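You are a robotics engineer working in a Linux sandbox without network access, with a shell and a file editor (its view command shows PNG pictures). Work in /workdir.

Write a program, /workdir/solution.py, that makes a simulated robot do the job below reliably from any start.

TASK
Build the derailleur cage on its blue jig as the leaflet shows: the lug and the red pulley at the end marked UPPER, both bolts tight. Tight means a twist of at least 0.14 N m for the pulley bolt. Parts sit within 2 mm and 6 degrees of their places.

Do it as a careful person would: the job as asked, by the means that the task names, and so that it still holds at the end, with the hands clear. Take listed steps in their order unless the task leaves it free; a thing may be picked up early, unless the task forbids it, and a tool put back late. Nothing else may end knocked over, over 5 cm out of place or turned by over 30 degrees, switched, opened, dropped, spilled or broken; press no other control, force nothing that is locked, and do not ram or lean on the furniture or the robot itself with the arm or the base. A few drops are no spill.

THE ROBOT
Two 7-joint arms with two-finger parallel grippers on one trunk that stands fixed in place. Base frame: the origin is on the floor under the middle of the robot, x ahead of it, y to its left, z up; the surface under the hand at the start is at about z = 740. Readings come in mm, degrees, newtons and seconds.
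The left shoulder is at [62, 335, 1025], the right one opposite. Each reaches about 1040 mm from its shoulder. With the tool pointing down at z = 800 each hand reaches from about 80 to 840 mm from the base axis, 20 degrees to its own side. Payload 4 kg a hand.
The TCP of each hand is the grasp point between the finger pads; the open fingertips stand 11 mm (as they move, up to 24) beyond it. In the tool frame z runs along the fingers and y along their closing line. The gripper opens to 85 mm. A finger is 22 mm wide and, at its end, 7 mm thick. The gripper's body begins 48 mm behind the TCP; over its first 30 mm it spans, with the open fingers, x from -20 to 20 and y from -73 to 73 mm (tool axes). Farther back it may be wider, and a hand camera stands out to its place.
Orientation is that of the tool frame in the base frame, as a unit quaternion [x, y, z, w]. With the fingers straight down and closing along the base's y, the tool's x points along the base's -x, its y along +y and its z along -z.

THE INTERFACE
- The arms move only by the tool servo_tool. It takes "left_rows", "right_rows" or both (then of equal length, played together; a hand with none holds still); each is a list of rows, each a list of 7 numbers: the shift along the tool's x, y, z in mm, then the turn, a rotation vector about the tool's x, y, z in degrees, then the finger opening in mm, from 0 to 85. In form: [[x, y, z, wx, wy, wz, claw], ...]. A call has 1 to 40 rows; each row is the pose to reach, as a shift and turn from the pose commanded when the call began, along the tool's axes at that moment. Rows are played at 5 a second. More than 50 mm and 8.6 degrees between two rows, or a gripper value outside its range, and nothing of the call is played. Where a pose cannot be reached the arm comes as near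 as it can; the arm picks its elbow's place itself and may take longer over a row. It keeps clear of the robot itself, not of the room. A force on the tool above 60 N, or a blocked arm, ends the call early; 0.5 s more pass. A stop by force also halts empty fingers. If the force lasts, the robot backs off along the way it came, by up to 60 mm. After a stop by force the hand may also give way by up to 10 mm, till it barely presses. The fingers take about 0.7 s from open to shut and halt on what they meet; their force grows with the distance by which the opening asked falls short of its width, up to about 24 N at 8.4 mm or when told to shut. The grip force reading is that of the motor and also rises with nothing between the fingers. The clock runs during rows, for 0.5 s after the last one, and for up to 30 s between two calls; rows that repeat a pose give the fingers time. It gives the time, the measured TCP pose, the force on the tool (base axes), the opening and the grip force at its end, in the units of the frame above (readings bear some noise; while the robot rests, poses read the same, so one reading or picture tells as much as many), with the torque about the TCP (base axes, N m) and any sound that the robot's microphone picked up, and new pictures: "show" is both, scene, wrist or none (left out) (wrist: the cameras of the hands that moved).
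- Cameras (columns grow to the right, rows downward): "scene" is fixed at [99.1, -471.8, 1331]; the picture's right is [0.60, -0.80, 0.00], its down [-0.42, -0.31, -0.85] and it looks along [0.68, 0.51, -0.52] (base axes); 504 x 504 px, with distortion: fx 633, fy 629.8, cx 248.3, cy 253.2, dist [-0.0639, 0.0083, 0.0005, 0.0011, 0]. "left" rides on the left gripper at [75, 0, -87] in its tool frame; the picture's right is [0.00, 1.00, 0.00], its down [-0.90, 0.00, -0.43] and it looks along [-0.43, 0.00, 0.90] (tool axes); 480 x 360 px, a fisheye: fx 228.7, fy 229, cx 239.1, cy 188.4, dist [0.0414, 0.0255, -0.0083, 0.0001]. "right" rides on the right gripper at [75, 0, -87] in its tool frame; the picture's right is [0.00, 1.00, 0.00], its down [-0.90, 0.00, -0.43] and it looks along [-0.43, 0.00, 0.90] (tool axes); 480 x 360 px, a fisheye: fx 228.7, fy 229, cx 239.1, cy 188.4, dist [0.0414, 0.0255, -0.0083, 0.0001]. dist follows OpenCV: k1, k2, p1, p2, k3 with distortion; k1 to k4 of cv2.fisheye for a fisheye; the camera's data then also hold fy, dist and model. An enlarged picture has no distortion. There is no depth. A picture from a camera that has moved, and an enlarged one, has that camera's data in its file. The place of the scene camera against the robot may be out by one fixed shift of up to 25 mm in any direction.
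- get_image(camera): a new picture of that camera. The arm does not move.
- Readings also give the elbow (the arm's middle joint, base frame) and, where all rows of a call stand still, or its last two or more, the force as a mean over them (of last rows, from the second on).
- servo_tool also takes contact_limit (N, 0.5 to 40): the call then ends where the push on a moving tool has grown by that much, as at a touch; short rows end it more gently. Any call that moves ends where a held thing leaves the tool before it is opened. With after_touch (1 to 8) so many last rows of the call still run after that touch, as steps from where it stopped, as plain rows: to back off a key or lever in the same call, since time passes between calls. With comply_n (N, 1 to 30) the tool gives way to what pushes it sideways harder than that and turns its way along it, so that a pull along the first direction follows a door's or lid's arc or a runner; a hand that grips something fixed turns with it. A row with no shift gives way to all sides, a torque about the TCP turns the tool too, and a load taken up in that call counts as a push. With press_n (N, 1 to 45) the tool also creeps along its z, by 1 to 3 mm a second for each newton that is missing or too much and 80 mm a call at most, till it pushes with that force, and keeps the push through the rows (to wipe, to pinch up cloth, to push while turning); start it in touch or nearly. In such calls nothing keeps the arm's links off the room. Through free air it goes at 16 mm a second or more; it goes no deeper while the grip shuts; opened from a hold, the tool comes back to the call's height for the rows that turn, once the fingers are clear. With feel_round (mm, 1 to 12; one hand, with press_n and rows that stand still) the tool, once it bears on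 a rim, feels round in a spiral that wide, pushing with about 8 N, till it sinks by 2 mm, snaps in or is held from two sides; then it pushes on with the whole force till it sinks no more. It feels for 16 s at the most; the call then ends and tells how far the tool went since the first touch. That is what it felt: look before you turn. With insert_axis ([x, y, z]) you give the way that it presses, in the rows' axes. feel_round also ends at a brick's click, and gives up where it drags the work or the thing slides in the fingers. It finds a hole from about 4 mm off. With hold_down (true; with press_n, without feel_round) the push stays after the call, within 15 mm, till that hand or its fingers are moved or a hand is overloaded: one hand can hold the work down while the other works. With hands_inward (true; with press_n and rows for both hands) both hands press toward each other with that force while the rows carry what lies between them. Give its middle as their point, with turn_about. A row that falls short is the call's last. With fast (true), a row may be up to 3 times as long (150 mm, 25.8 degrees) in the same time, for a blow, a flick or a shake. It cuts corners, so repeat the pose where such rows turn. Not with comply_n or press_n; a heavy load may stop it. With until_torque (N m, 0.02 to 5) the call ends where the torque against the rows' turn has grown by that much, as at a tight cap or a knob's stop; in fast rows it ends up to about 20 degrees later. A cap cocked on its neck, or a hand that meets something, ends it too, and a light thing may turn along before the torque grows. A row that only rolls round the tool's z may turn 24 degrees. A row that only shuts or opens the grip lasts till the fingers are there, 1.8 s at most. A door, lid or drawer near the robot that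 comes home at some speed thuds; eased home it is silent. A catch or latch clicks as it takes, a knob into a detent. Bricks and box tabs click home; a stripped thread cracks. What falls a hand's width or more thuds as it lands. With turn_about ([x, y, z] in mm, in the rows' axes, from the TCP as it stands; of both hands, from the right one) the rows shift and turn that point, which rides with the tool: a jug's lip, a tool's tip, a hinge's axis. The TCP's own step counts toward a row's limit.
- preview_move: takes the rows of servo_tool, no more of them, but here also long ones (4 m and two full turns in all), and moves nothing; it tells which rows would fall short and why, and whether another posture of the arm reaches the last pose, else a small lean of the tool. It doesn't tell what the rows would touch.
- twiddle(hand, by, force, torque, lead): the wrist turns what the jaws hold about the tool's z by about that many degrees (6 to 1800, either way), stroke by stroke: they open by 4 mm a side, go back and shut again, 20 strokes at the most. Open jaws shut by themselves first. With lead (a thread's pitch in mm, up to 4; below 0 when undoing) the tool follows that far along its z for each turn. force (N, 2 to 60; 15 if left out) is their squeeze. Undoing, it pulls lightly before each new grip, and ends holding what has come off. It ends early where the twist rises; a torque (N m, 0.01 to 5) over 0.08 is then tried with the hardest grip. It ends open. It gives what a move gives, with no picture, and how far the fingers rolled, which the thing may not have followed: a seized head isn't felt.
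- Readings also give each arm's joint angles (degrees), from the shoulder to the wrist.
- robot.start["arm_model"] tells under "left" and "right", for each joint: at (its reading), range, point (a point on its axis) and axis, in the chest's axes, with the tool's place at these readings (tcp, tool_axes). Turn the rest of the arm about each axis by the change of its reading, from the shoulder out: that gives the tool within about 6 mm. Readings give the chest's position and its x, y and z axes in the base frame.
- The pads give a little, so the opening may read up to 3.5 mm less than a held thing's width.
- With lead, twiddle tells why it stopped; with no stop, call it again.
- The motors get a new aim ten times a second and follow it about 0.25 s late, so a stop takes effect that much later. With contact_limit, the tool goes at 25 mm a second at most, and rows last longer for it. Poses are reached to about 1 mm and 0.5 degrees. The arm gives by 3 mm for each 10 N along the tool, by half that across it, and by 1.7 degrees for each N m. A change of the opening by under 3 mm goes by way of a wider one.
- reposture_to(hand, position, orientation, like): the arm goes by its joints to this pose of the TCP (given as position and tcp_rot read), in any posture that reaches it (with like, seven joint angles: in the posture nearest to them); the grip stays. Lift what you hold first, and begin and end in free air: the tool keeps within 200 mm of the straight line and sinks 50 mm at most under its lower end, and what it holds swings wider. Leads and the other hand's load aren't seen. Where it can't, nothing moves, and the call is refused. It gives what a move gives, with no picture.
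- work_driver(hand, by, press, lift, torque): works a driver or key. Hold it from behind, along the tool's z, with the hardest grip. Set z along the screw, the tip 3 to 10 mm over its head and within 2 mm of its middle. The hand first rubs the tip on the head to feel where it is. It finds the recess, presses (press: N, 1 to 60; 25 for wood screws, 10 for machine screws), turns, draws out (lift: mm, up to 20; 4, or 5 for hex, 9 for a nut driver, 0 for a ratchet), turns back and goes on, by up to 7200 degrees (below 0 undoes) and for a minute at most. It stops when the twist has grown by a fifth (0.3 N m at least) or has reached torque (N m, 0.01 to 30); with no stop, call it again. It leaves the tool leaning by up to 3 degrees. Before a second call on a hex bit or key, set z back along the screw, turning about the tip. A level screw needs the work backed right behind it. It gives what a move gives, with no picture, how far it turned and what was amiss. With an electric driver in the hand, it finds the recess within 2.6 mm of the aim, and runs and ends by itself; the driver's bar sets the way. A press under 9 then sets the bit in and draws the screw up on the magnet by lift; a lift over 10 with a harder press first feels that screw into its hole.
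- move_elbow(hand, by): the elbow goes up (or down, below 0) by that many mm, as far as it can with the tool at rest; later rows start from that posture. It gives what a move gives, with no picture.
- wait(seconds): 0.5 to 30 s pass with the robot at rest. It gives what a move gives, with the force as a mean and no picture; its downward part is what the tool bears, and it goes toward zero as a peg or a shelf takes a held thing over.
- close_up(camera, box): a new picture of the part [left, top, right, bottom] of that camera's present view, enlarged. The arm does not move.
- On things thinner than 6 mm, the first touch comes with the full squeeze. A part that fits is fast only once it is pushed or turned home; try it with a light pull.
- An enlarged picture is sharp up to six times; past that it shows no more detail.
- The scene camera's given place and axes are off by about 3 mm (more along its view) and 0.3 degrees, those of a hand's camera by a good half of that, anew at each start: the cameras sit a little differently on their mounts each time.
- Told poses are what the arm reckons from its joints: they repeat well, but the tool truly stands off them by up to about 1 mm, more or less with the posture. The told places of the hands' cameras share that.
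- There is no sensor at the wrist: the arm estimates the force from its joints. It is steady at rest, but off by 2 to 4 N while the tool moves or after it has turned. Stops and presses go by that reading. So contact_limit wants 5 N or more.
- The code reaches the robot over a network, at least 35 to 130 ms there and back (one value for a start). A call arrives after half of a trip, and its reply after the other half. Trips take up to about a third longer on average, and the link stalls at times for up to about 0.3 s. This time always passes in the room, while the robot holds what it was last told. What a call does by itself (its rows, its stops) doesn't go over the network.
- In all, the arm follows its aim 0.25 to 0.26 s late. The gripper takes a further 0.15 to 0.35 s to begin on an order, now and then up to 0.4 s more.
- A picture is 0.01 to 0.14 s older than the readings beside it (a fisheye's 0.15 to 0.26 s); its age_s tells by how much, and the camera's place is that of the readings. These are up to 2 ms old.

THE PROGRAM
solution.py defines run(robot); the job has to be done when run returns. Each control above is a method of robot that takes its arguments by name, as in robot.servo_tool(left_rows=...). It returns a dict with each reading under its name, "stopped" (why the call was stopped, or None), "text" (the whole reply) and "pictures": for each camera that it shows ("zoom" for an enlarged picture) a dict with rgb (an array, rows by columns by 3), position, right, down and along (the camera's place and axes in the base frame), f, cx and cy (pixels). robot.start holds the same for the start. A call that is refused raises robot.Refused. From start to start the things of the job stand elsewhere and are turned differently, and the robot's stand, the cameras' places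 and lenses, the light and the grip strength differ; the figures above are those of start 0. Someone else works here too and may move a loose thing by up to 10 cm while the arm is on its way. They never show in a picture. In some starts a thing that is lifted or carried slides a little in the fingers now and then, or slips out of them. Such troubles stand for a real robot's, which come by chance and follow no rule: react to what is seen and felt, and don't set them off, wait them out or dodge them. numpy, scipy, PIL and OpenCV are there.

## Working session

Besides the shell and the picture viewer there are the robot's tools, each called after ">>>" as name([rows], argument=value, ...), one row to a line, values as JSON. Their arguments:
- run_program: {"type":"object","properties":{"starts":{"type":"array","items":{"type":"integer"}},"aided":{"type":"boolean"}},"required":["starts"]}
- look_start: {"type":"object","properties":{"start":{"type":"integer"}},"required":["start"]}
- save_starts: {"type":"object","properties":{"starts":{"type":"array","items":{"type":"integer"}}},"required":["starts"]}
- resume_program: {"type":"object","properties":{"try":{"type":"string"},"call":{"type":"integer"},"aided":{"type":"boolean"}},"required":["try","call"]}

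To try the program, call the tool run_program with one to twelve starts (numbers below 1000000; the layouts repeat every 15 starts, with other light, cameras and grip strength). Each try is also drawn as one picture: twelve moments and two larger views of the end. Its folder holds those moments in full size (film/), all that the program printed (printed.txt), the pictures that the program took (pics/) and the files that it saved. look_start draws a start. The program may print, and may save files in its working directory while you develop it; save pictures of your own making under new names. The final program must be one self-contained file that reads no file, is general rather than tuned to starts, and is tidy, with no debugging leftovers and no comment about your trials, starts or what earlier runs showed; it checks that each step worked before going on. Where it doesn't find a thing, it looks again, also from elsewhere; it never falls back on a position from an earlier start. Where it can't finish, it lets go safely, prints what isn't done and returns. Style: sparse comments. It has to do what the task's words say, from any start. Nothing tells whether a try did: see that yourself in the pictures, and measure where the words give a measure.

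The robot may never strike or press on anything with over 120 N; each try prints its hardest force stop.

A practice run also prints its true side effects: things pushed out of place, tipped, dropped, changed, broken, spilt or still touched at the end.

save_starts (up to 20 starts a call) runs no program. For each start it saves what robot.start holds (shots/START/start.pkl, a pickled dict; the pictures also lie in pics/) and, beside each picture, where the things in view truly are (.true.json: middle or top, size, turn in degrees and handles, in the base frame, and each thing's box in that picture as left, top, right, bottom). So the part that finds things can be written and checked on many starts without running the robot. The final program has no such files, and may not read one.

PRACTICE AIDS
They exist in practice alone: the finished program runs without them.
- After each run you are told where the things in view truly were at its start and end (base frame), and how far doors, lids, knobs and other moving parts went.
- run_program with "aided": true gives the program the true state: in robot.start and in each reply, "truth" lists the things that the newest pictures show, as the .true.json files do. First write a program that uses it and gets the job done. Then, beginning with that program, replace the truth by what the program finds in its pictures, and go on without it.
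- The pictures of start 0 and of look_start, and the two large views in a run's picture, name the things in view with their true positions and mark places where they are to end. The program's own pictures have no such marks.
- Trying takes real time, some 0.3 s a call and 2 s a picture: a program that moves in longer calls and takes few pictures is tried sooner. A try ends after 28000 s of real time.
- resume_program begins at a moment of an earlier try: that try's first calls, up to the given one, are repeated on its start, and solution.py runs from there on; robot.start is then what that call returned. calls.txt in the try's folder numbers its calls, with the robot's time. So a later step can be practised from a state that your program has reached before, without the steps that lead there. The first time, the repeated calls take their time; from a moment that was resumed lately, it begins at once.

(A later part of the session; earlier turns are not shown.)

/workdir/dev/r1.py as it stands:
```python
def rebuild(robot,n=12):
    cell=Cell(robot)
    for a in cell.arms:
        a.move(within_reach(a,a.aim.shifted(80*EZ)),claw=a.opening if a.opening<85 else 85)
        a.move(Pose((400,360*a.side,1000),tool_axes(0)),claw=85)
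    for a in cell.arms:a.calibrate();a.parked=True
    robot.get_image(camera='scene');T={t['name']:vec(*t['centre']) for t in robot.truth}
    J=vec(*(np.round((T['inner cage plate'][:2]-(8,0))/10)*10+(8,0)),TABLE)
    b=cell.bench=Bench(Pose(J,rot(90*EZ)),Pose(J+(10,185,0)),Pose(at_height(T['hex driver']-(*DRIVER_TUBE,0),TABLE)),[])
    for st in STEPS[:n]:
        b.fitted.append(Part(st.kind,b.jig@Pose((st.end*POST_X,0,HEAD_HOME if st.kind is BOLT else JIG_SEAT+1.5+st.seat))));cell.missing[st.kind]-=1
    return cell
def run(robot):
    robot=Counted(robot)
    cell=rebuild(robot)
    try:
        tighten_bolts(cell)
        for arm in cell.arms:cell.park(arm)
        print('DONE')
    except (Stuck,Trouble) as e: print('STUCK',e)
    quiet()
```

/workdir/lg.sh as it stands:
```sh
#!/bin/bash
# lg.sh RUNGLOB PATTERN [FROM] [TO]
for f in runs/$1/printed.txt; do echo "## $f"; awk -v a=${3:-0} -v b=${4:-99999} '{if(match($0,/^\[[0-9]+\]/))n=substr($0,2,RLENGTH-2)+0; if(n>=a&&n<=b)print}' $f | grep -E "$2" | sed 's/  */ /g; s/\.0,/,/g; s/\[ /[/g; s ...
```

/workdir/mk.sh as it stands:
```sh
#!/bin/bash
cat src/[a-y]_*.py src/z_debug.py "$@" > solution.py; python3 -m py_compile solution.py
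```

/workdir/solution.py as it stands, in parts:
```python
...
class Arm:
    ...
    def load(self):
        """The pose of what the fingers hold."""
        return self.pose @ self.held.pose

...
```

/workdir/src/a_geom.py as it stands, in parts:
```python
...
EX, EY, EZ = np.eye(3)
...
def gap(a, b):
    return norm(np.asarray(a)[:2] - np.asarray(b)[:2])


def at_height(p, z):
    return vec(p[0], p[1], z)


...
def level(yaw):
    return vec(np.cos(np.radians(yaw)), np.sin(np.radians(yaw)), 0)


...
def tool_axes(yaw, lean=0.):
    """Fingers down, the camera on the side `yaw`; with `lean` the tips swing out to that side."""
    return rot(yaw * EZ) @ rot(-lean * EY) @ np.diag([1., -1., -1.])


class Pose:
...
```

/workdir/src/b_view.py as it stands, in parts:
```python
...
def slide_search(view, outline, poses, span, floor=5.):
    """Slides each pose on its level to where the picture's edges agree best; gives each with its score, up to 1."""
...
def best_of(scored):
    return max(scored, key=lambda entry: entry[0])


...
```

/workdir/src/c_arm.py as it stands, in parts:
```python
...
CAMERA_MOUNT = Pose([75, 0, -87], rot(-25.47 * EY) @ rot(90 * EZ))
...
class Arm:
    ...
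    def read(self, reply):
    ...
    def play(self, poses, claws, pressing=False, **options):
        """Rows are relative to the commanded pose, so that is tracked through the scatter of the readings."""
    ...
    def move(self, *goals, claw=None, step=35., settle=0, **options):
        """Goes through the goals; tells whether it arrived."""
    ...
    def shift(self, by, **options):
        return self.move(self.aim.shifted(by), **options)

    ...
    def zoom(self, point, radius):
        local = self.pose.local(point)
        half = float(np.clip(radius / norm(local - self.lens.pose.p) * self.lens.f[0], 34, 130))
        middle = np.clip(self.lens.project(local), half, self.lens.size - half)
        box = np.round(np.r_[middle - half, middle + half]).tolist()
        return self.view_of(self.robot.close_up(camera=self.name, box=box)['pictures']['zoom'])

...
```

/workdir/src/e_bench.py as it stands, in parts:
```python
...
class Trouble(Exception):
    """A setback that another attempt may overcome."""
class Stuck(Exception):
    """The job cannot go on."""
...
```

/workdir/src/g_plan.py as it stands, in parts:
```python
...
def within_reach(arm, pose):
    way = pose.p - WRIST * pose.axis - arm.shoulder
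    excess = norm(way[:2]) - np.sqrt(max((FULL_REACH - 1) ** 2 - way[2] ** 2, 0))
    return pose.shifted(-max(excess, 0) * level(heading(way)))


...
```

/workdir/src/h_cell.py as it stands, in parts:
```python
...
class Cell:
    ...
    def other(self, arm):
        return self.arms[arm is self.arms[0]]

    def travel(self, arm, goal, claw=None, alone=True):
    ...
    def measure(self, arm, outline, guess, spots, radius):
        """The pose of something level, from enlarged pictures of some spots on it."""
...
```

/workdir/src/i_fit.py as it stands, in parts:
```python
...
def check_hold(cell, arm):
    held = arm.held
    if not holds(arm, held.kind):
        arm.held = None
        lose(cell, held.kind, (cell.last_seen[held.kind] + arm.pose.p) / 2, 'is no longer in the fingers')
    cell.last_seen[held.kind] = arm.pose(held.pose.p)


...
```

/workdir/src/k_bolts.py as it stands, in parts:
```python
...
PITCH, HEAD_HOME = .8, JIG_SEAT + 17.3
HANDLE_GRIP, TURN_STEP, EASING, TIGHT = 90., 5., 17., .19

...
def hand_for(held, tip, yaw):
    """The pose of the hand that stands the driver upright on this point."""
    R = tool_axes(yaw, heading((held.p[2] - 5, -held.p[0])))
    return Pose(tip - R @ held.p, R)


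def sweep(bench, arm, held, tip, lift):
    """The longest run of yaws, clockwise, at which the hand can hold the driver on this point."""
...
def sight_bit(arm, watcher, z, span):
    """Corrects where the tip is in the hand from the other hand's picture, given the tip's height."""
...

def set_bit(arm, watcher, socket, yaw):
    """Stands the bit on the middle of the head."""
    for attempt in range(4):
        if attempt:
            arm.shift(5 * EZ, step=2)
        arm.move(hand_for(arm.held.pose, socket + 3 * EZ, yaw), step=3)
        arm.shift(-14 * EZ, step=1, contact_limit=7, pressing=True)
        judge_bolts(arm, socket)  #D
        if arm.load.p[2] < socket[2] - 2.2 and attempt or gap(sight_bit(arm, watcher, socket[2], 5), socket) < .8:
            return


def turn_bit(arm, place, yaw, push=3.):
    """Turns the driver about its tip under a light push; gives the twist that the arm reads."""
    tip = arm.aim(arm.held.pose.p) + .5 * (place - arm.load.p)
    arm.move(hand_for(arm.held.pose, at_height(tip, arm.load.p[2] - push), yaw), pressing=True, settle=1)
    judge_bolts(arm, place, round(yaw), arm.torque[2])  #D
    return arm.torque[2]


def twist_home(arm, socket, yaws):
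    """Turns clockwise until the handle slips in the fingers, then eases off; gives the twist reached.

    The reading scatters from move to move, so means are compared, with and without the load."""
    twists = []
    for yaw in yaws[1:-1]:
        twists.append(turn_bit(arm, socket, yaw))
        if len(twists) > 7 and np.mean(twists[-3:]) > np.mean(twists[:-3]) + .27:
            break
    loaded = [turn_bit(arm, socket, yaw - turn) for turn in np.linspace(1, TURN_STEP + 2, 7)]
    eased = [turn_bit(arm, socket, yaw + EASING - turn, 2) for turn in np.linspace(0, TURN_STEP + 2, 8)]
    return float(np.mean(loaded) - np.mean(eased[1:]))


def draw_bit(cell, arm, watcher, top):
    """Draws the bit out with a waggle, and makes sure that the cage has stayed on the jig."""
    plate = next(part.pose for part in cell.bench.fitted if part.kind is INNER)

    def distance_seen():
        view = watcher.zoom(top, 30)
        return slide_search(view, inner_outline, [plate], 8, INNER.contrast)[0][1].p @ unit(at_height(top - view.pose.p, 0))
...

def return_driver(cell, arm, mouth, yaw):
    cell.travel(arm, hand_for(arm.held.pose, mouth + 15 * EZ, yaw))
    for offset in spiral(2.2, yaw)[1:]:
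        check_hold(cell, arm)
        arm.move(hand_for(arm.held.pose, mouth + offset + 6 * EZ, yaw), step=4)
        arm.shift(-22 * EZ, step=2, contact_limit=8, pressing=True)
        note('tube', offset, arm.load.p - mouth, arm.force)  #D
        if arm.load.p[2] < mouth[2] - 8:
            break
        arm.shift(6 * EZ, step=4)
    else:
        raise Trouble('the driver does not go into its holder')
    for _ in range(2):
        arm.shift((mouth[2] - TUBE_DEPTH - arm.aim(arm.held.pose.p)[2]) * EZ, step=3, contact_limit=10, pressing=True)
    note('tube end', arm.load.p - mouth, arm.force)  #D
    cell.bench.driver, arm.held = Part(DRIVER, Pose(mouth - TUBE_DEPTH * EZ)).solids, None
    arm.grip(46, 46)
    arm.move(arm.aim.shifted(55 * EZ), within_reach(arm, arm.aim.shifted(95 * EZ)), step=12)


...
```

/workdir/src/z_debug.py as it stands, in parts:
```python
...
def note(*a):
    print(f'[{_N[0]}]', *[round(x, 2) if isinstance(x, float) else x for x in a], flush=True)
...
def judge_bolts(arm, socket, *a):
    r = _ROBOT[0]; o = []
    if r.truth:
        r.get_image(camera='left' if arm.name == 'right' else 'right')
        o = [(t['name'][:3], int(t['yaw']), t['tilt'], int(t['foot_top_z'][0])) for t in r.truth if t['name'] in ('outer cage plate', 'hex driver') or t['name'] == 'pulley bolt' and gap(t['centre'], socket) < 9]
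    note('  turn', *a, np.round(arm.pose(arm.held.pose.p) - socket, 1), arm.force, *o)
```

```bash
cd /workdir && W=140 ./lg.sh 029_start7 . 12 | sed "s/'//g; s/,//g" | grep -v touch
```

```text
## runs/029_start7/printed.txt
[12] driver right [-12.53 0. 94.12] 31.24 21.72
[19] measure [638.64 -16.27 794.3 ] [0.64 -0.27 0. ] -0.0 [0.64] 0.88
[21] bit [-0.39 0.83 -0. ] 0.78
[24] turn [-0.3 0.2 -0.5] [-0.3 1.7 1.1] (out -90 0 774) (pul 142 0 779) (hex -27 1 793)
[25] bit [0.28 0.68 -0. ] 0.81
[29] turn [-0. 0.9 0.2] [1.9 1.1 1.1] (out -90 0 774) (pul 142 0 779) (hex -27 1 794)
[30] bit [-0.15 -0.02 -0. ] 0.8
[34] turn [-0.1 -0.7 0.4] [-1.3 -0.6 0.1] (out -90 0 774) (pul 142 0 779) (hex -27 1 794)
[35] bit [0.16 -0.95 -0. ] 0.76
[39] turn [0.6 0.4 -0.5] [0.3 0.8 0.9] (out -89 0 774) (pul 142 0 779) (hex -27 0 793)
[40] bit [-0.22 0.88 -0. ] 0.82
[42] turn 89 -0.02 [0.3 1.2 -0.6] [-1.7 2.7 7.2] (out -89 0 774) (pul 142 0 779) (hex -32 1 793)
[44] turn 84 0.04 [0.2 1.1 -0.6] [0.3 1.3 4.7] (out -89 0 774) (pul 142 0 779) (hex -37 1 793)
[46] turn 79 -0.02 [0.2 1.2 -0.6] [0.2 2.4 4.9] (out -89 0 774) (pul 142 0 779) (hex -42 1 793)
[48] turn 74 0.05 [0.3 1. -0.5] [-0.5 2.2 6.1] (out -89 0 774) (pul 142 0 779) (hex -47 0 793)
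[50] turn 69 0.05 [0.1 0.8 -0.5] [0.6 3. 3.8] (out -90 0 774) (pul 142 0 779) (hex -52 0 793)
[52] turn 64 -0.05 [-0. 0.8 -0.6] [-0.1 1.9 4.2] (out -90 0 774) (pul 142 0 779) (hex -57 0 793)
[54] turn 59 -0.11 [-0.2 0.9 -2.7] [0.5 4. 2.2] (out -90 0 774) (pul 141 0 779) (hex -62 0 791)
[56] turn 54 -0.03 [-0.2 0.7 -2.8] [-0.7 3.5 4.5] (out -90 0 774) (pul 141 0 779) (hex -67 0 791)
[58] turn 49 -0.09 [-0.2 0.5 -2.7] [-0.7 3.8 4.8] (out -90 0 774) (pul 141 0 779) (hex -72 0 791)
[60] turn 44 -0.18 [-0.4 0.7 -2.6] [-0.4 3.9 4. ] (out -91 0 774) (pul 141 0 779) (hex -77 1 791)
[62] turn 39 0.04 [-0.4 0.6 -2.6] [-1.1 4.3 2.3] (out -91 0 774) (pul 140 1 779) (hex -82 1 791)
[64] turn 34 0.0 [-1. 0.4 -2.6] [-2. 5.3 5.2] (out -92 1 774) (pul 136 1 779) (hex -87 1 791)
[66] turn 29 0.33 [-1. 0.3 -2.5] [-2.5 5.2 4.6] (out -92 1 774) (pul 132 1 779) (hex -92 1 791)
[68] turn 24 0.28 [-0.9 0.3 -2.5] [-5.4 3.3 4.5] (out -92 1 774) (pul 127 1 779) (hex -97 1 791)
[70] turn 19 0.2 [-1.7 -0.4 -2.4] [-4.9 3.4 6.7] (out -93 1 774) (pul 125 1 779) (hex -98 1 791)
[72] turn 18 0.33 [-1.9 -0.3 -2.3] [-3.9 4.3 5. ] (out -92 1 774) (pul 125 1 779) (hex -98 1 791)
[74] turn 17 0.28 [-1.4 -0.2 -2.2] [-5.1 3.4 6.6] (out -92 1 774) (pul 125 1 779) (hex -98 1 791)
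[76] turn 16 0.34 [0.7 0.5 -2.5] [-5.8 2.8 8.2] (out -92 1 774) (pul 126 1 779) (hex -98 1 791)
[78] turn 15 0.3 [1.1 0.7 -2.5] [-5.9 3.7 8.7] (out -92 1 774) (pul 126 1 779) (hex -97 1 791)
[80] turn 14 -0.09 [0.8 0.5 -2.6] [-4.2 4.1 9.1] (out -92 1 774) (pul 126 1 779) (hex -97 1 791)
[82] turn 13 0.19 [-0.3 0.3 -2.8] [-3.4 3.5 8.1] (out -92 1 774) (pul 126 1 779) (hex -97 1 791)
[84] turn 12 0.32 [0.4 0.6 -2.8] [-4.6 4.5 9. ] (out -92 1 774) (pul 126 1 779) (hex -97 1 791)
[86] turn 36 -0.01 [1. 1.2 -2.8] [-2. 5.6 8.1] (out -91 0 774) (pul 128 0 779) (hex -74 0 791)
[88] turn 35 -0.05 [1.2 1.1 -2.8] [-1.4 6.7 8.4] (out -91 0 774) (pul 128 1 779) (hex -73 1 791)
[90] turn 34 -0.04 [1.2 1.1 -2.8] [-1.6 7. 9. ] (out -90 0 774) (pul 128 1 779) (hex -74 1 791)
[92] turn 33 -0.07 [1.2 1. -2.8] [-1.9 6.9 8.5] (out -90 0 774) (pul 128 0 779) (hex -75 1 791)
[94] turn 32 -0.1 [0.8 0.9 -2.9] [-0.8 6. 9.1] (out -91 0 774) (pul 128 0 779) (hex -76 1 791)
[96] turn 31 -0.15 [0.6 0.4 -2.7] [-0.9 6.7 8.4] (out -91 0 774) (pul 128 1 779) (hex -77 0 791)
[98] turn 30 -0.09 [0.5 0.4 -2.7] [-1. 7.4 8.2] (out -91 1 774) (pul 128 1 779) (hex -78 0 791)
[100] turn 29 -0.04 [0.1 0.1 -2.8] [-0.2 8.5 8.6] (out -91 1 774) (pul 128 1 779) (hex -78 0 791)
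[100] twist 0.32
[103] drawn [-0.14 -0.13 0.39] -0.42
[104] turn [-0.1 -0.1 -2.4] [-0.7 5.5 -1.3] (out -91 1 774) (pul 128 1 779) (hex -79 0 791)
[107] bit [0.61 -1.18 -0. ] 0.94
A bolt is tight at about 0.32 N m.
[112] measure [638.92 75.78 794.3 ] [0.92 -0.22 0. ] 0.0 [0.64] 0.87
[114] bit [-1.09 -0.41 0. ] 0.67
[117] turn [0.1 0.5 -0.6] [-0.2 0.6 2.8] (out -91 0 774) (pul 115 0 779) (hex -7 1 793)
[118] bit [0.02 0.57 0. ] 0.86
[122] turn [0.1 1.1 -0.6] [-1.7 0. 2.2] (out -91 0 774) (pul 115 0 779) (hex -7 1 793)
[123] bit [-0.03 -0.04 0. ] 0.88
[127] turn [0.1 0.9 -0.7] [-0.2 -0.4 1.3] (out -91 0 774) (pul 115 0 779) (hex -7 1 793)
[128] bit [0.07 0.09 0. ] 0.85
[132] turn [0.2 1.1 -0.7] [0.4 -0.3 1.9] (out -91 0 774) (pul 115 0 779) (hex -7 1 793)
[133] bit [-0.01 -0.12 0. ] 0.86
[135] turn 95 -0.15 [0.2 0.9 -0.8] [-0.3 0.3 5.7] (out -91 0 774) (pul 115 0 779) (hex -12 1 793)
[137] turn 90 -0.32 [0.2 1.1 -0.9] [-1.5 0. 5.4] (out -91 0 774) (pul 115 0 779) (hex -17 0 793)
[139] turn 85 -0.02 [0.3 0.9 -1. ] [0.8 1.6 5.7] (out -91 0 774) (pul 115 0 779) (hex -21 0 793)
[141] turn 80 -0.21 [0.2 1. -2.7] [0.1 2.8 2.8] (out -91 0 774) (pul 115 0 779) (hex -26 0 791)
[143] turn 75 -0.17 [0.3 0.9 -2.7] [1.3 1.8 4.5] (out -91 0 774) (pul 115 0 779) (hex -31 0 791)
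[145] turn 70 -0.11 [0.2 0.5 -2.6] [-0.4 1.2 5.9] (out -91 0 774) (pul 115 0 779) (hex -36 0 791)
[147] turn 65 -0.11 [0.3 0.3 -2.6] [0.2 3. 5.5] (out -91 0 774) (pul 115 0 779) (hex -41 1 791)
[149] turn 60 -0.21 [0.1 0.2 -2.6] [0.8 0.8 4.6] (out -91 0 774) (pul 115 0 779) (hex -46 1 791)
[151] turn 55 -0.06 [1.1 -0.1 -2.4] [0.3 2. 4.5] (out -92 0 774) (pul 112 1 779) (hex -51 1 791)
[153] turn 50 0.02 [0.7 -0.3 -2.6] [0.4 1.1 5.3] (out -92 1 774) (pul 108 1 779) (hex -56 1 791)
[155] turn 45 0.01 [0.7 -0.5 -2.6] [1.5 1.8 5.7] (out -92 1 774) (pul 103 1 779) (hex -60 1 791)
[157] turn 40 0.19 [0.5 -0.8 -2.5] [1.7 2.3 5. ] (out -92 1 774) (pul 100 1 779) (hex -64 2 791)
[159] turn 35 0.32 [-0.1 -1.4 -2.5] [1.3 0.1 4.8] (out -93 1 774) (pul 99 1 779) (hex -65 1 791)
[161] turn 34 0.59 [0.4 -1.7 -2.5] [0.9 0.6 8.5] (out -93 1 774) (pul 98 1 779) (hex -66 1 791)
[163] turn 33 0.26 [0.9 -1. -2.8] [0.6 -0.4 8.6] (out -93 0 774) (pul 98 1 779) (hex -66 1 791)
[165] turn 32 0.2 [0.8 -1. -2.8] [0.6 -1.5 8.2] (out -93 1 774) (pul 98 1 779) (hex -66 1 791)
[167] turn 31 0.44 [0.7 -1. -2.8] [0.5 -2.4 9.3] (out -93 1 774) (pul 98 1 779) (hex -65 1 791)
[169] turn 30 0.23 [0.6 -0.9 -2.7] [0.1 -1.1 10.4] (out -93 1 774) (pul 99 1 779) (hex -65 1 791)
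[171] turn 29 0.4 [0.3 -0.9 -2.7] [1.8 -1.3 9.2] (out -93 1 774) (pul 99 1 779) (hex -65 1 791)
[173] turn 28 0.39 [0.7 -0.6 -2.7] [-0.1 -2.7 9.6] (out -93 1 774) (pul 99 1 779) (hex -65 1 791)
[175] turn 52 -0.37 [-0.5 -0.2 -3.1] [-1.1 -2.3 8.6] (out -90 0 774) (pul 103 0 779) (hex -42 1 791)
[177] turn 51 -0.27 [-0.9 -0.4 -3.3] [-0.4 -2.9 11.6] (out -90 0 774) (pul 103 0 779) (hex -41 0 791)
[179] turn 50 -0.29 [-0.8 -0.3 -3.3] [-1.2 -3. 12. ] (out -90 0 774) (pul 103 0 779) (hex -42 0 791)
[181] turn 49 -0.1 [-0.9 -0.2 -3.3] [-2.2 -5. 11.9] (out -90 0 774) (pul 103 0 779) (hex -43 0 791)
[183] turn 48 -0.14 [-0.2 -0.3 -3.1] [-2.5 -4.4 11.3] (out -90 0 774) (pul 103 0 779) (hex -44 0 791)
[185] turn 47 -0.23 [-0.1 -0.2 -3.1] [-2.3 -3. 10.4] (out -91 0 774) (pul 103 0 779) (hex -45 1 791)
[187] turn 46 -0.12 [-0.3 -0.3 -3.1] [-1.9 -3.6 10. ] (out -91 0 774) (pul 103 0 779) (hex -46 1 791)
[189] turn 45 0.07 [-0.3 -0.2 -3.1] [-2. -4.3 8.9] (out -91 0 774) (pul 103 0 779) (hex -47 0 791)
[189] twist 0.51
[192] drawn [-1.85 -0.36 0.1 ] 2.06
[193] turn [-1.8 -0.4 -3. ] [0.7 -2.7 2.3] (out -88 1 774) (pul 105 1 779) (hex -47 0 791)
[197] drawn [-1.95 -0.16 0.3 ] 2.71
[198] turn [-1.9 -0.2 -2.8] [2.9 -3.3 0.3] (out -88 1 774) (pul 105 1 779) (hex -47 0 791)
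[201] bit [-0.6 1.6 0. ] 0.75
A bolt is tight at about 0.51 N m.
[202] tip change [2.38 -1.44 0.36]
[206] tube [0. 0. 0.] [0.44 -0.75 -16.52] [-1.1 -1.2 1.3]
[208] tube end [0.24 -0.45 -44.42] [0. -0.3 -0.3]
DONE
. .
```

```bash
cd /workdir && tail -n 22 runs/021_start10/solution.py | cut -c1-200; cut -c1-90 runs/021_start10/printed.txt | paste - - | head -20; python3 - <<'EOF'
import pickle
s=pickle.load(open('shots/0/start.pkl','rb'));print(s['text'][:300] if 'text' in s else s.keys())
EOF
```

```text
def run(robot):
    robot=Counted(robot)
    R=Arm(robot,'right');R.claw=16
    c=vec(500,-60,740);tip=vec(-11,0,24.4);yaw=30
    def at(h):T=tool_axes(yaw,10);return Pose(c+h*EZ-T@tip,T)
    def say(t):note(t,'aim',R.aim(tip)[2]-740,'is',R.pose(tip)[2]-740,'F',R.force[2])
    R.move(Pose([560,40,900],tool_axes(30)),at(100),at(6),claw=0,settle=2);say('air')
    R.move(at(-5),step=1,contact_limit=7,pressing=True);say('touch')
    R.rest(1);say('rest')
    for h in (-2,-3.5,-5,-3.5,-2):
        R.move(at(h),pressing=True,settle=1);say(h)
        R.rest(2);say('rest')
    for k in range(8):
        yaw+=5;R.move(at(-2),pressing=True,settle=1);say(yaw)
    R.move(at(3),step=1,settle=1,pressing=True);say('up')
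    R.rest(2);say('rest')
    R.move(at(8),step=.5,settle=1,pressing=True);say('up')
    R.move(at(1),step=5,settle=1);say('near')
    R.play([at(1)]*8,[0]*8,press_n=6,insert_axis=list(-R.aim.R[2]));say('press_n')
    R.rest(1);say('rest')
    R.shift(5*EZ,pressing=True);say('up')
    quiet()
[4] air aim 5.57 is 5.24 F 0.2	[5]   servo_tool stopped in row 11 (right hand): touch
[5] touch aim 0.07 is 0.05 F -1.7	[6] rest aim 0.07 is 0.04 F -1.1
[7] -2 aim -2.0 is -0.06 F 3.4	[8] rest aim -2.0 is -0.06 F 3.6
[9] -3.5 aim -3.5 is -0.06 F 7.5	[10] rest aim -3.5 is -0.06 F 7.4
[11] -5 aim -5.0 is -0.06 F 9.1	[12] rest aim -5.0 is -0.06 F 8.8
[13] -3.5 aim -3.5 is -0.06 F 7.0	[14] rest aim -3.5 is -0.06 F 7.4
[15] -2 aim -2.0 is -0.06 F 4.0	[16] rest aim -2.0 is -0.06 F 3.9
[17] 35 aim -2.0 is 0.06 F 4.5	[18] 40 aim -2.0 is -0.06 F 5.2
[19] 45 aim -2.0 is -0.14 F 4.3	[20] 50 aim -2.0 is -0.19 F 3.6
[21] 55 aim -2.0 is -0.14 F 4.0	[22] 60 aim -2.0 is -0.22 F 5.8
[23] 65 aim -2.0 is -0.26 F 4.4	[24] 70 aim -2.0 is -0.15 F 5.1
[25] up aim 3.0 is 2.85 F 0.1	[26] rest aim 3.0 is 2.75 F -0.2
[27] up aim 8.0 is 7.05 F -0.5	[28] near aim 0.69 is 0.25 F -0.2
[29] press_n aim -0.25 is -0.25 F 6.0	[30] rest aim -0.25 is -0.25 F 5.9
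[31] up aim 4.75 is 0.55 F -1.8	                                                                                          
time_s: 0.0
left_position: [452.5, 82.9, 1096.4]
left_tcp_rot: [-0.001, 1.0, 0.0, 0.0]
left_contact_force: [0.0, 0.0, 0.0]
left_ft_torque: [0.0, 0.0, 0.0]
left_opening: 85.3
left_grasp_force: 0.1
left_joint angles: [19.8, 22.2, -19.5, 70.8, 7.2, 88.2, 141.7]
left_elbow: [210.0, 282.0, 1414.9]
right_
```

```bash
cd /workdir && python3 - <<'EOF'
s=open('src/k_bolts.py').read()
a=s.index('def set_bit'); b=s.index('def return_driver')
new='''def set_bit(arm, watcher, socket, yaw):
    """Stands the bit on the middle of the head; gives the point that the tip has to be sent to for that."""
    for attempt in range(4):
        spot = at_height(arm.aim(arm.held.pose.p) + socket - arm.load.p, socket[2])
        if attempt:
            arm.shift(5 * EZ, step=2)
        arm.move(hand_for(arm.held.pose, spot + 3 * EZ, yaw), step=3, pressing=True)
        arm.shift(-14 * EZ, step=1, contact_limit=7, pressing=True)
        judge_bolts(arm, socket)  #D
        if attempt and arm.load.p[2] < socket[2] - 2.2 or gap(sight_bit(arm, watcher, socket[2], 5), socket) < .8:
            break
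    return arm.aim(arm.held.pose.p)


def twist_home(arm, spot, yaws):
    """Turns clockwise until the handle slips in the fingers, then eases off; gives the twist reached.

    The reading scatters from move to move, so several are compared, with and without the load."""
    def twist_at(yaw):
        arm.move(hand_for(arm.held.pose, at_height(spot, arm.load.p[2] - 3), yaw), pressing=True, settle=1)
        judge_bolts(arm, spot, round(yaw), arm.torque[2])  #D
        return arm.torque[2]
    twists = []
    for yaw in yaws[1:-1]:
        twists.append(twist_at(yaw))
        if len(twists) > 7 and np.mean(twists[-3:]) > np.mean(twists[:-3]) + .27:
            break
    gains = [twist_at(yaw - turn) - twist_at(yaw - turn + 14) for turn in range(2, 8)]
    twist_at(yaw + 15)
    twist_at(yaw + 10)
    note('twist', np.array(twists), np.array(gains), np.mean(gains))  #D
    return float(np.mean(gains))


def draw_bit(arm, watcher, spot, pulley):
    """Draws the bit out with a waggle, and makes sure that the cage has stayed on the jig."""
    bottom, yaw = at_height(spot, arm.load.p[2]), arm.yaw
    for swing in (4, 7, 10, 7, 10, 13):
        poses = [hand_for(arm.held.pose, bottom + rise * EZ + (.5 + swing / 15) * level(70 * k) * (rise < 5),
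                          yaw + swing * level(90 * k)[1]) for k, rise in enumerate(np.linspace(-1, 5.5, 13))]
        arm.play(poses + poses[-1:], [0.] * 14, pressing=True)
        if arm.load.p[2] < bottom[2] + 4.7:
            arm.shift((bottom[2] + 5.5 - arm.load.p[2]) * EZ, step=1.5, settle=1)
        view = watcher.zoom(pulley.pose.p, 40)
        seen = best_of(slide_search(view, pulley.kind.outline, [Pose(pulley.pose.p, R) for R in pulley.kind.resting], 8))[1]
        note('drawn', arm.load.p - bottom, seen.p - pulley.pose.p)  #D
        judge_bolts(arm, spot)  #D
        if gap(seen.p, view.pose.p) < gap(pulley.pose.p, view.pose.p) + 1.8:
            arm.shift(4 * EZ, step=2, settle=1)
            return
        arm.shift(-6.5 * EZ, step=1, contact_limit=9, pressing=True)
    raise Stuck('the bit is jammed in a bolt')


def tighten(cell, arm, head):
    watcher, top = cell.other(arm), head + 3 * EZ
    pulley = next(part for part in cell.bench.fitted if part.kind.teeth and gap(part.pose.p, head) < 9)
    R = tool_axes(-15 * watcher.side, 20)
    stand = Pose(top + (0, 195 * watcher.side, 185) - R @ CAMERA_MOUNT.p, R)
    yaws = sweep(cell.bench, arm, arm.held.pose, top, 15)
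    if len(yaws) < 14:
        raise Stuck('the driver cannot be turned over a bolt')
    cell.travel(arm, hand_for(arm.held.pose, top + 15 * EZ, yaws[0]))
    cell.travel(watcher, within_reach(watcher, stand), 0., alone=False)
    for _ in range(8):
        socket = cell.measure(watcher, head_face, Pose(top), [0 * EZ], 20)
        if socket is None:
            raise Trouble('the head of the bolt is not in sight')
        pulley.pose.p[:2] = socket.p[:2]
        arm.move(*(hand_for(arm.held.pose, socket.p + lift * EZ, yaws[0]) for lift in (15, 5)),
                 step=6, contact_limit=9, settle=1)
        check_hold(cell, arm)
        sight_bit(arm, watcher, arm.load.p[2], 9)
        spot = set_bit(arm, watcher, socket.p, yaws[0])
        twist = twist_home(arm, spot, yaws)
        draw_bit(arm, watcher, spot, pulley)
        sight_bit(arm, watcher, arm.load.p[2], 9)
        arm.shift(9 * EZ)
        if twist > TIGHT:
            return twist
    raise Stuck('a bolt does not come tight')


'''
s=s[:a]+new+s[b:]
s=s.replace("HANDLE_GRIP, TURN_STEP, EASING, TIGHT = 90., 5., 17., .19","HANDLE_GRIP, TURN_STEP, TIGHT = 90., 5., .22")
open('src/k_bolts.py','w').write(s)
EOF
./mk.sh dev/r1.py; sed -i "s/s\/servo_tool \/\/'/s\/servo_tool \/\/; s\/[,\\\\x27]\/\/g'/" lg.sh; cat lg.sh
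```

```text
#!/bin/bash
# lg.sh RUNGLOB PATTERN [FROM] [TO]
for f in runs/$1/printed.txt; do echo "## $f"; awk -v a=${3:-0} -v b=${4:-99999} '{if(match($0,/^\[[0-9]+\]/))n=substr($0,2,RLENGTH-2)+0; if(n>=a&&n<=b)print}' $f | grep -E "$2" | sed 's/  */ /g; s/\.0,/,/g; s/\[ /[/g; s/servo_tool //; s/[,\x27]//g' | cut -c1-${W:-130}; done
```

>>> resume_program(try="026_start10", call=347, aided=true)

```text
start 10: the program ran to its end; ended at 863 s after 280 calls; force stops 0; side effects: none; picture: runs/030_start10/film.png
truly, at the start (base frame, mm): outer cage plate middle [601.0, 314.0, 767.0], turned -90.0 degrees; inner cage plate middle [698.0, 314.0, 761.0], turned -87.0 degrees; upper pulley middle [658.0, -15.0, 762.0], turned -90.0 degrees; pulley bush middle [610.0, -15.0, 762.0], turned -90.0 degrees; dust shield middle [576.0, 2.0, 761.0], turned -90.0 degrees; dust shield middle [576.0, -74.0, 761.0], turned -90.0 degrees; lower pulley middle [658.0, -93.0, 762.0], turned -90.0 degrees; pulley bush middle [610.0, -95.0, 762.0], turned -90.0 degrees; dust shield middle [576.0, -36.0, 761.0], turned -90.0 degrees; dust shield middle [576.0, -112.0, 761.0], turned -89.0 degrees; pulley bolt middle [740.0, 66.0, 747.0], turned -81.0 degrees; pulley bolt middle [759.0, -34.0, 747.0], turned -26.0 degrees; nineteen tooth sprocket middle [578.0, -256.0, 788.0], turned 90.0 degrees; hex driver middle [718.0, -103.0, 815.0], turned -90.0 degrees; seventeen tooth sprocket middle [633.0, -256.0, 784.0], turned 90.0 degrees; twenty-five tooth sprocket middle [687.0, -257.0, 801.0], turned 90.0 degrees
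truly, at the end (base frame, mm): outer cage plate middle [641.0, 135.0, 781.0], turned -90.0 degrees; inner cage plate middle [638.0, 130.0, 787.0], turned -90.0 degrees; upper pulley middle [639.0, 177.0, 781.0], turned -33.0 degrees; dust shield middle [638.0, 177.0, 778.0], turned -73.0 degrees; lower pulley middle [638.0, 84.0, 781.0], turned -70.0 degrees; dust shield middle [638.0, 84.0, 778.0], turned -106.0 degrees; pulley bolt middle [638.0, 176.0, 787.0], turned -80.0 degrees; fifteen tooth sprocket middle [578.0, -372.0, 780.0], turned 90.0 degrees; nineteen tooth sprocket middle [578.0, -256.0, 788.0], turned 90.0 degrees; twenty-one tooth sprocket middle [633.0, -372.0, 793.0], turned 90.0 degrees; seventeen tooth sprocket middle [633.0, -256.0, 784.0], turned 90.0 degrees; twenty-three tooth sprocket middle [688.0, -372.0, 797.0], turned 90.0 degrees; twenty-five tooth sprocket middle [687.0, -257.0, 801.0], turned 90.0 degrees; thirteen tooth sprocket middle [556.0, -640.0, 765.0], turned -99.0 degrees; cassette spacer middle [628.0, -640.0, 765.0], turned -90.0 degrees; hex driver middle [720.0, -103.0, 816.0], turned -49.0 degrees
                                                                                                                                                                                                                                                                                                                                                                                                                                                                                                                                                                                                                                                                                                                                                                                                                                                                                                                                                                                                                                                                                                                                                                                                                                                                               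                                                                                                                                                                                                                                                                                                                                                                                                                                                                                                                                                                                                                                                                                                                                                                                                                                                                                                                                                                                                                                                                                                                                                                                                                                                                                                                   .
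```

```bash
cd /workdir && W=180 ./lg.sh 030_start10 . 12 | grep -v touch | sed 's/ 77[49])/)/g'
```

```text
## runs/030_start10/printed.txt
[12] driver right [-36.61 0. 87.22] 39.46 19.64
[19] measure [638.61 81.92 794.3 ] [0.61 -2.08 0. ] -0.0 [0.58] 0.87
[21] bit [1.65 -1.76 -0. ] 0.86
[24] turn [0.3 0.7 -0.3] [0.1 0.8 -0.5] (out -91 0) (pul -31 0) (hex -29 2 793)
[25] bit [-0.16 0.48 -0. ] 0.82
[29] turn [-0.5 -0.2 0.9] [0. -0.3 -2.4] (out -91 0) (pul -31 0) (hex -29 1 794)
[30] bit [-0.25 -1.16 -0. ] 0.73
[34] turn [0.6 0.4 -0.3] [-1.1 1.1 3.8] (out -90 0) (pul -31 0) (hex -29 1 793)
[35] bit [-0.16 0.82 -0. ] 0.84
[39] turn [-0.4 0.9 -0.4] [1.5 -0.5 0.7] (out -91 0) (pul -31 0) (hex -29 1 793)
[40] bit [0.28 0.07 -0. ] 0.86
[42] turn 96 -0.01 [-0. 1.6 -0.1] [-1.1 2.9 2.9] (out -91 0) (pul -32 0) (hex -34 1 793)
[44] turn 91 -0.06 [0. 1.4 0. ] [-2.1 -0.5 3.9] (out -91 0) (pul -31 0) (hex -39 1 793)
[46] turn 86 -0.08 [0.1 1.2 0. ] [-2.5 -1.5 2.9] (out -91 0) (pul -31 0) (hex -44 1 793)
[48] turn 81 -0.02 [-0.1 1.2 -0.1] [-1.3 -0.2 3. ] (out -91 0) (pul -31 0) (hex -49 1 792)
[50] turn 76 0.01 [0. 1. -2.] [-0.5 -0.6 -0.8] (out -91 0) (pul -31 0) (hex -54 1 791)
[52] turn 71 0.0 [0.1 0.9 -2.1] [-1.8 -0.1 4.4] (out -91 0) (pul -31 0) (hex -59 1 791)
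[54] turn 66 0.0 [-0. 1. -2.1] [-0.7 0.5 3.2] (out -91 0) (pul -31 0) (hex -64 1 791)
[56] turn 61 0.03 [-0.1 0.9 -2.1] [-2.2 1.2 3.3] (out -91 0) (pul -31 0) (hex -69 1 791)
[58] turn 56 0.19 [-0.6 0.7 -1.9] [-1.6 0.3 3.7] (out -91 0) (pul -32 1) (hex -74 1 791)
[60] turn 51 0.18 [-1.2 0.8 -2. ] [-1.4 -1.2 3.1] (out -92 0) (pul -36 1) (hex -79 1 791)
[62] turn 46 0.24 [-1.5 1. -2. ] [-2.6 0.6 4.7] (out -92 0) (pul -41 1) (hex -84 1 791)
[64] turn 41 0.26 [-1.5 1.3 -2. ] [-2.9 -0.2 3.4] (out -93 0) (pul -45 1) (hex -88 1 791)
[66] turn 36 0.63 [-1.1 1.7 -2. ] [-0.7 -0.4 2.9] (out -93 1) (pul -46 1) (hex -90 1 791)
[68] turn 34 0.41 [-0.8 1.8 -2. ] [1.3 1.1 0.8] (out -93 0) (pul -46 1) (hex -90 1 791)
[70] turn 48 -0.24 [0.6 2. -2.1] [-2.2 3.7 4.6] (out -91 0) (pul -43 0) (hex -76 1 791)
[72] turn 33 0.47 [-1. 1.9 -1.9] [-0.8 0.7 3.5] (out -93 0) (pul -46 1) (hex -90 1 791)
[74] turn 47 0.12 [0.5 2.4 -2.1] [-1.2 0. 3.3] (out -91 0) (pul -43 0) (hex -77 1 791)
[76] turn 32 0.44 [-0.7 2.2 -2. ] [-2.2 1.4 3.2] (out -93 0) (pul -46 0) (hex -90 0 791)
[78] turn 46 -0.06 [0.7 2.1 -2.2] [-0.5 0.9 4. ] (out -92 0) (pul -43 0) (hex -76 1 791)
[80] turn 31 0.32 [-1. 1.9 -1.9] [-1.1 1.6 2. ] (out -93 0) (pul -46 0) (hex -90 0 791)
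[82] turn 45 -0.02 [0.3 1.8 -2.2] [-0.1 3. 1.5] (out -92 0) (pul -43 0) (hex -76 1 791)
[84] turn 30 0.46 [-0.8 2.4 -2.2] [-1.2 0.1 3.8] (out -93 0) (pul -46 1) (hex -89 1 791)
[86] turn 44 0.22 [0.4 2.3 -2.1] [0.9 1.4 1.3] (out -92 0) (pul -43 0) (hex -76 0 791)
[88] turn 29 0.37 [-0.7 2. -2. ] [-2.4 0.3 3.6] (out -93 0) (pul -46 1) (hex -89 1 791)
[90] turn 43 -0.11 [0.2 2. -2.2] [-1.2 1.2 2.5] (out -91 0) (pul -43 0) (hex -76 0 791)
[92] turn 51 0.12 [0.2 2.1 -2.3] [0.6 1.5 3.5] (out -91 0) (pul -43 0) (hex -68 1 791)
[94] turn 46 0.11 [0.3 1.7 -2.3] [-0.9 0.5 3. ] (out -91 0) (pul -43 0) (hex -73 0 791)
[94] twist [-0.01 -0.06 -0.08 -0.02 0.01 0. 0. 0.03 0.19 0.18 0.24 0.26 0.63] [0.65 0.35 0.5 0.34 0.24 0.48] 0.43
[97] drawn [-0.78 0.87 5.78] [-0.12 -0.45 0. ]
[98] turn [-0.8 0.9 3.5] [-0.4 -0.1 -2.8] (out -91 0) (pul -42 0) (hex -73 0 797)
[100] bit [0.09 -0.37 0. ] 0.88
A bolt is tight at about 0.43 N m.
[105] measure [639.99 174.56 794.3 ] [1.99 -1.44 0. ] -0.0 [0.59] 0.83
[107] bit [-0.25 -0.89 -0. ] 0.85
[110] turn [0.4 0.2 -0.1] [-0.6 1.1 2.2] (out -91 0) (pul -71 0) (hex -22 1 793)
[111] bit [-0.23 0.65 -0. ] 0.88
[115] turn [-0.4 -0.7 0.4] [1.5 0.9 -0.8] (out -91 0) (pul -71 0) (hex -22 1 794)
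[116] bit [0.21 1.59 -0. ] 0.84
[120] turn [-0.5 0.2 0.6] [0.8 -1.6 -0.4] (out -91 0) (pul -71 0) (hex -22 0 794)
[121] bit [0.27 0.79 -0. ] 0.8
[125] turn [0.4 0.1 0.8] [1.7 2.2 3.4] (out -91 0) (pul -71 0) (hex -22 1 794)
[126] bit [-0.36 1.01 -0. ] 0.74
[128] turn 92 0.17 [-0. 0.8 -0.1] [0.9 0.6 5. ] (out -91 0) (pul -71 0) (hex -27 1 794)
[130] turn 87 0.17 [0.1 1. -0.1] [1.7 0.8 4.5] (out -91 0) (pul -71 0) (hex -32 1 794)
[132] turn 82 -0.05 [0.4 1. -0.1] [1.1 0.5 4.4] (out -91 0) (pul -71 0) (hex -37 1 794)
[134] turn 77 0.01 [0.5 0.8 -0.1] [1.4 2. 5.3] (out -91 0) (pul -71 0) (hex -42 1 794)
[136] turn 72 -0.03 [0.6 0.6 -0.1] [-0.4 0.6 3.7] (out -91 0) (pul -71 0) (hex -47 1 794)
[138] turn 67 0.01 [0.5 0.5 -0.4] [0.4 0.8 4.2] (out -91 0) (pul -71 0) (hex -52 1 794)
[140] turn 62 -0.1 [0.6 0.5 -0.4] [0.8 1.9 6.1] (out -91 0) (pul -71 0) (hex -57 1 794)
[142] turn 57 -0.07 [0.6 0.2 -0.4] [1.3 -0.6 4.6] (out -91 0) (pul -71 0) (hex -62 1 794)
[144] turn 52 0.03 [0.2 0.1 -0.4] [1.3 -0.5 5.8] (out -91 0) (pul -70 0) (hex -67 2 794)
[146] turn 47 0.1 [0.3 -0.1 -0.4] [0.5 -0.3 5.2] (out -91 0) (pul -71 0) (hex -72 1 794)
[148] turn 42 0.07 [0.2 0.2 -0.3] [-0.1 0.5 5.6] (out -91 0) (pul -70 0) (hex -77 1 794)
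[150] turn 37 -0.01 [0.1 0.3 -0.3] [0.5 0.3 5.5] (out -91 0) (pul -70 0) (hex -82 1 794)
[152] turn 32 -0.11 [-0.1 -0. -0.3] [0.7 0.9 4.1] (out -91 0) (pul -70 0) (hex -87 2 794)
[154] turn 27 -0.02 [0. -0.1 -0.3] [-1.5 0.4 3.6] (out -91 0) (pul -70 0) (hex -92 1 794)
[156] turn 22 -0.1 [0. 0.1 -0.3] [-0.8 1.8 4.4] (out -91 0) (pul -70 0) (hex -98 2 794)
[158] turn 17 0.01 [-0. -0.2 -0.2] [-0.2 -1. 2.9] (out -91 0) (pul -71 0) (hex -102 1 794)
[160] turn 12 0.05 [0.3 -0.3 -0.3] [-1.4 -2. 3.7] (out -91 0) (pul -71 0) (hex -107 1 794)
[162] turn 7 -0.03 [-0.1 -0.2 -0.2] [-0.9 0. 3.6] (out -91 0) (pul -71 0) (hex -112 2 794)
[164] turn 2 0.02 [-0.5 0.1 -0.2] [0. -0.4 3.6] (out -91 0) (pul -71 0) (hex -117 2 794)
[166] turn -3 -0.03 [-0.5 0.3 -0.2] [-1.5 0.5 3.6] (out -91 0) (pul -71 0) (hex -122 2 794)
[168] turn -8 -0.04 [-0.5 0.2 -0.2] [-1.5 0.4 4.9] (out -91 0) (pul -71 0) (hex -127 2 794)
[170] turn -10 -0.21 [-0.6 0.1 -0.3] [-1. 2. 5.9] (out -91 0) (pul -71 0) (hex -129 2 794)
[172] turn 4 0.19 [0.3 0.6 -0.3] [-1.9 -1.5 5.8] (out -91 0) (pul -70 0) (hex -116 1 794)
[174] turn -11 -0.08 [-0.6 0.8 -0. ] [0.4 1.7 5.4] (out -91 0) (pul -70 0) (hex -130 2 794)
[176] turn 3 0.03 [0.7 1.1 -0.1] [-0.9 0.4 5.4] (out -91 0) (pul -70 0) (hex -116 2 794)
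[178] turn -12 -0.12 [-0.7 0.7 -0.1] [-1.3 0.9 4.9] (out -91 0) (pul -70 0) (hex -131 2 794)
[180] turn 2 -0.18 [0.3 1. -0.1] [0.8 1.1 3.8] (out -91 0) (pul -70 0) (hex -117 2 794)
[182] turn -13 0.06 [-0.8 0.8 -0. ] [-2.1 -0.7 4.9] (out -91 0) (pul -70 0) (hex -132 2 794)
[184] turn 1 0.06 [0.4 1.5 -0.2] [0.6 -0.6 4.9] (out -91 0) (pul -70 0) (hex -118 2 794)
[186] turn -14 -0.04 [-0.7 1.2 -0.1] [-0.6 0.3 5.1] (out -91 0) (pul -70 0) (hex -133 2 794)
[188] turn 0 -0.01 [0.1 1.4 -0.2] [1.4 1.1 4.7] (out -90 0) (pul -70 0) (hex -119 2 794)
[190] turn -15 0.0 [-1.2 0.8 0.1] [-0.4 -0.2 5.3] (out -90 0) (pul -70 0) (hex -134 2 794)
[192] turn -1 -0.06 [0.3 1.4 -0. ] [1.7 1.2 5.5] (out -90 0) (pul -70 0) (hex -120 2 794)
[194] turn 7 0.01 [-0.3 1.8 -0. ] [-0.2 1.2 6.2] (out -90 0) (pul -70 0) (hex -112 2 794)
[196] turn 2 0.02 [-0.4 1.2 -0. ] [0.1 -1.3 7.2] (out -90 0) (pul -70 0) (hex -117 2 794)
[196] twist [0.17 0.17 -0.05 0.01 -0.03 0.01 -0.1 -0.07 0.03 0.1 0.07 -0.01 -0.11 -0.02 -0.1 0.01 0.05 -0.03 0.02 -0.03 -0.04] [-0.4 -0.11 0.06 0. -0.03 0.06] -0.07
[198] drawn [-0.67 1.34 4.79] [-0.29 -0.19 0. ]
[199] turn [-0.7 1.3 4.8] [-1.8 0.7 0.5] (out -90 0) (pul -70 0) (hex -117 2 798)
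[201] bit [-2.5 0.94 0. ] 0.79
[203] measure [639.3 175.08 794.3 ] [1.3 -0.92 0. ] -0.0 [0.64] 0.87
[205] bit [1.45 -3.52 0. ] 0.83
[208] turn [0.6 0.3 -0.2] [2.3 1.8 2.8] (out -90 0) (pul -70 0) (hex -12 1 793)
[209] bit [-0.39 0.21 0. ] 0.92
[211] turn 92 -0.11 [0.1 0.9 -0.1] [-2.2 0.5 3.7] (out -90 0) (pul -70 0) (hex -17 2 793)
[213] turn 87 0.0 [0.2 0.8 -0.1] [0.2 1.4 2.3] (out -90 0) (pul -70 0) (hex -23 1 793)
[215] turn 82 0.03 [0.2 0.7 -0.2] [-0.5 0.4 3.8] (out -90 0) (pul -70 0) (hex -28 2 793)
[217] turn 77 0.09 [-0.2 0.8 -1.9] [2.2 2.8 2.2] (out -90 0) (pul -70 0) (hex -32 1 791)
[219] turn 72 -0.08 [-0.1 0.7 -1.9] [-0.3 0.1 3.2] (out -90 0) (pul -70 0) (hex -37 2 791)
[221] turn 67 0.07 [0.1 0.7 -1.9] [1.7 2.3 4.8] (out -91 0) (pul -71 0) (hex -42 1 791)
[223] turn 62 -0.12 [-0. 0.6 -1.9] [0.4 1.4 4.9] (out -91 0) (pul -71 0) (hex -47 1 791)
[225] turn 57 0.03 [0. 0.5 -1.9] [-0.2 0.1 5.6] (out -91 0) (pul -71 0) (hex -52 2 791)
[227] turn 52 0.03 [0.6 0.5 -1.8] [0.5 1.5 4. ] (out -92 1) (pul -74 1) (hex -57 1 791)
[229] turn 47 0.21 [0.7 0.4 -1.8] [1.5 0.1 5.1] (out -92 1) (pul -78 1) (hex -62 1 791)
[231] turn 42 0.05 [1.2 0.6 -1.9] [-0.2 1.4 4.5] (out -92 1) (pul -83 1) (hex -66 1 791)
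[233] turn 37 0.27 [1.8 0.9 -1.9] [1.7 2.8 4.9] (out -93 1) (pul -84 1) (hex -68 1 791)
[235] turn 32 0.37 [1.9 0.7 -2. ] [2.9 3. 2.6] (out -93 0) (pul -85 0) (hex -69 0 791)
[237] turn 27 0.35 [1.8 0.6 -2.1] [0.3 -0.4 7. ] (out -93 0) (pul -84 0) (hex -68 0 791)
[239] turn 25 0.32 [1.7 0.4 -2. ] [2.9 2.1 2.8] (out -93 0) (pul -84 0) (hex -68 0 791)
[241] turn 39 -0.1 [0.3 0.3 -2.3] [1.2 0.8 2.9] (out -91 0) (pul -81 0) (hex -55 0 791)
[243] turn 24 0.28 [1.1 -0.2 -2.2] [1.1 0.6 1.9] (out -93 0) (pul -84 0) (hex -68 0 791)
[245] turn 38 -0.1 [-0.4 0.1 -2.4] [0.9 1.9 4. ] (out -91 0) (pul -81 0) (hex -54 0 791)
[247] turn 23 0.34 [0.4 -0.1 -2.2] [1.7 0. 3.5] (out -93 1) (pul -84 1) (hex -68 1 791)
[249] turn 37 -0.14 [-0.2 0. -2.3] [0.1 1. 4.4] (out -91 0) (pul -81 0) (hex -55 1 791)
[251] turn 22 0.35 [0.7 -0.1 -2.2] [0.1 -0.1 6. ] (out -93 0) (pul -84 1) (hex -68 1 791)
[253] turn 36 -0.12 [-0.4 0.1 -2.4] [-0.5 0.6 4.4] (out -91 0) (pul -81 0) (hex -54 1 791)
[255] turn 21 0.23 [0.3 -0. -2.4] [-0.4 1.3 5.7] (out -93 1) (pul -84 1) (hex -68 1 791)
[257] turn 35 -0.05 [-0.3 0.3 -2.3] [0.4 1. 3.1] (out -92 0) (pul -81 0) (hex -55 1 791)
[259] turn 20 0.16 [1. 0.4 -2.4] [2.3 1.6 4.5] (out -93 0) (pul -84 1) (hex -67 1 791)
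[261] turn 34 -0.1 [0.2 0.3 -2.5] [2.5 1.2 3.6] (out -91 0) (pul -81 0) (hex -54 0 791)
[263] turn 42 -0.08 [0.2 0.2 -2.5] [0.3 -0.1 6.2] (out -91 0) (pul -81 0) (hex -46 0 791)
[265] turn 37 -0.13 [0.3 0.3 -2.5] [-0.8 0. 3.3] (out -91 0) (pul -81 0) (hex -51 0 791)
[265] twist [-0.11 0. 0.03 0.09 -0.08 0.07 -0.12 0.03 0.03 0.21 0.05 0.27 0.37 0.35] [0.42 0.38 0.48 0.47 0.28 0.26] 0.38
[267] drawn [-1.26 0.73 6.18] [0.62 -0.34 0. ]
[268] turn [-1.3 0.7 3.7] [1.1 -0.6 -0.2] (out -90 0) (pul -80 0) (hex -51 0 797)
[270] bit [0.82 0.3 0. ] 0.74
A bolt is tight at about 0.38 N m.
[271] tip change [-3.56 1.27 -1.48]
[275] tube [0. 0. 0.] [0.45 0.98 -16.24] [1.8 -0.7 -1.2]
[277] tube end [0.64 0.71 -44.75] [0.7 0.5 -1.4]
DONE
. .
```

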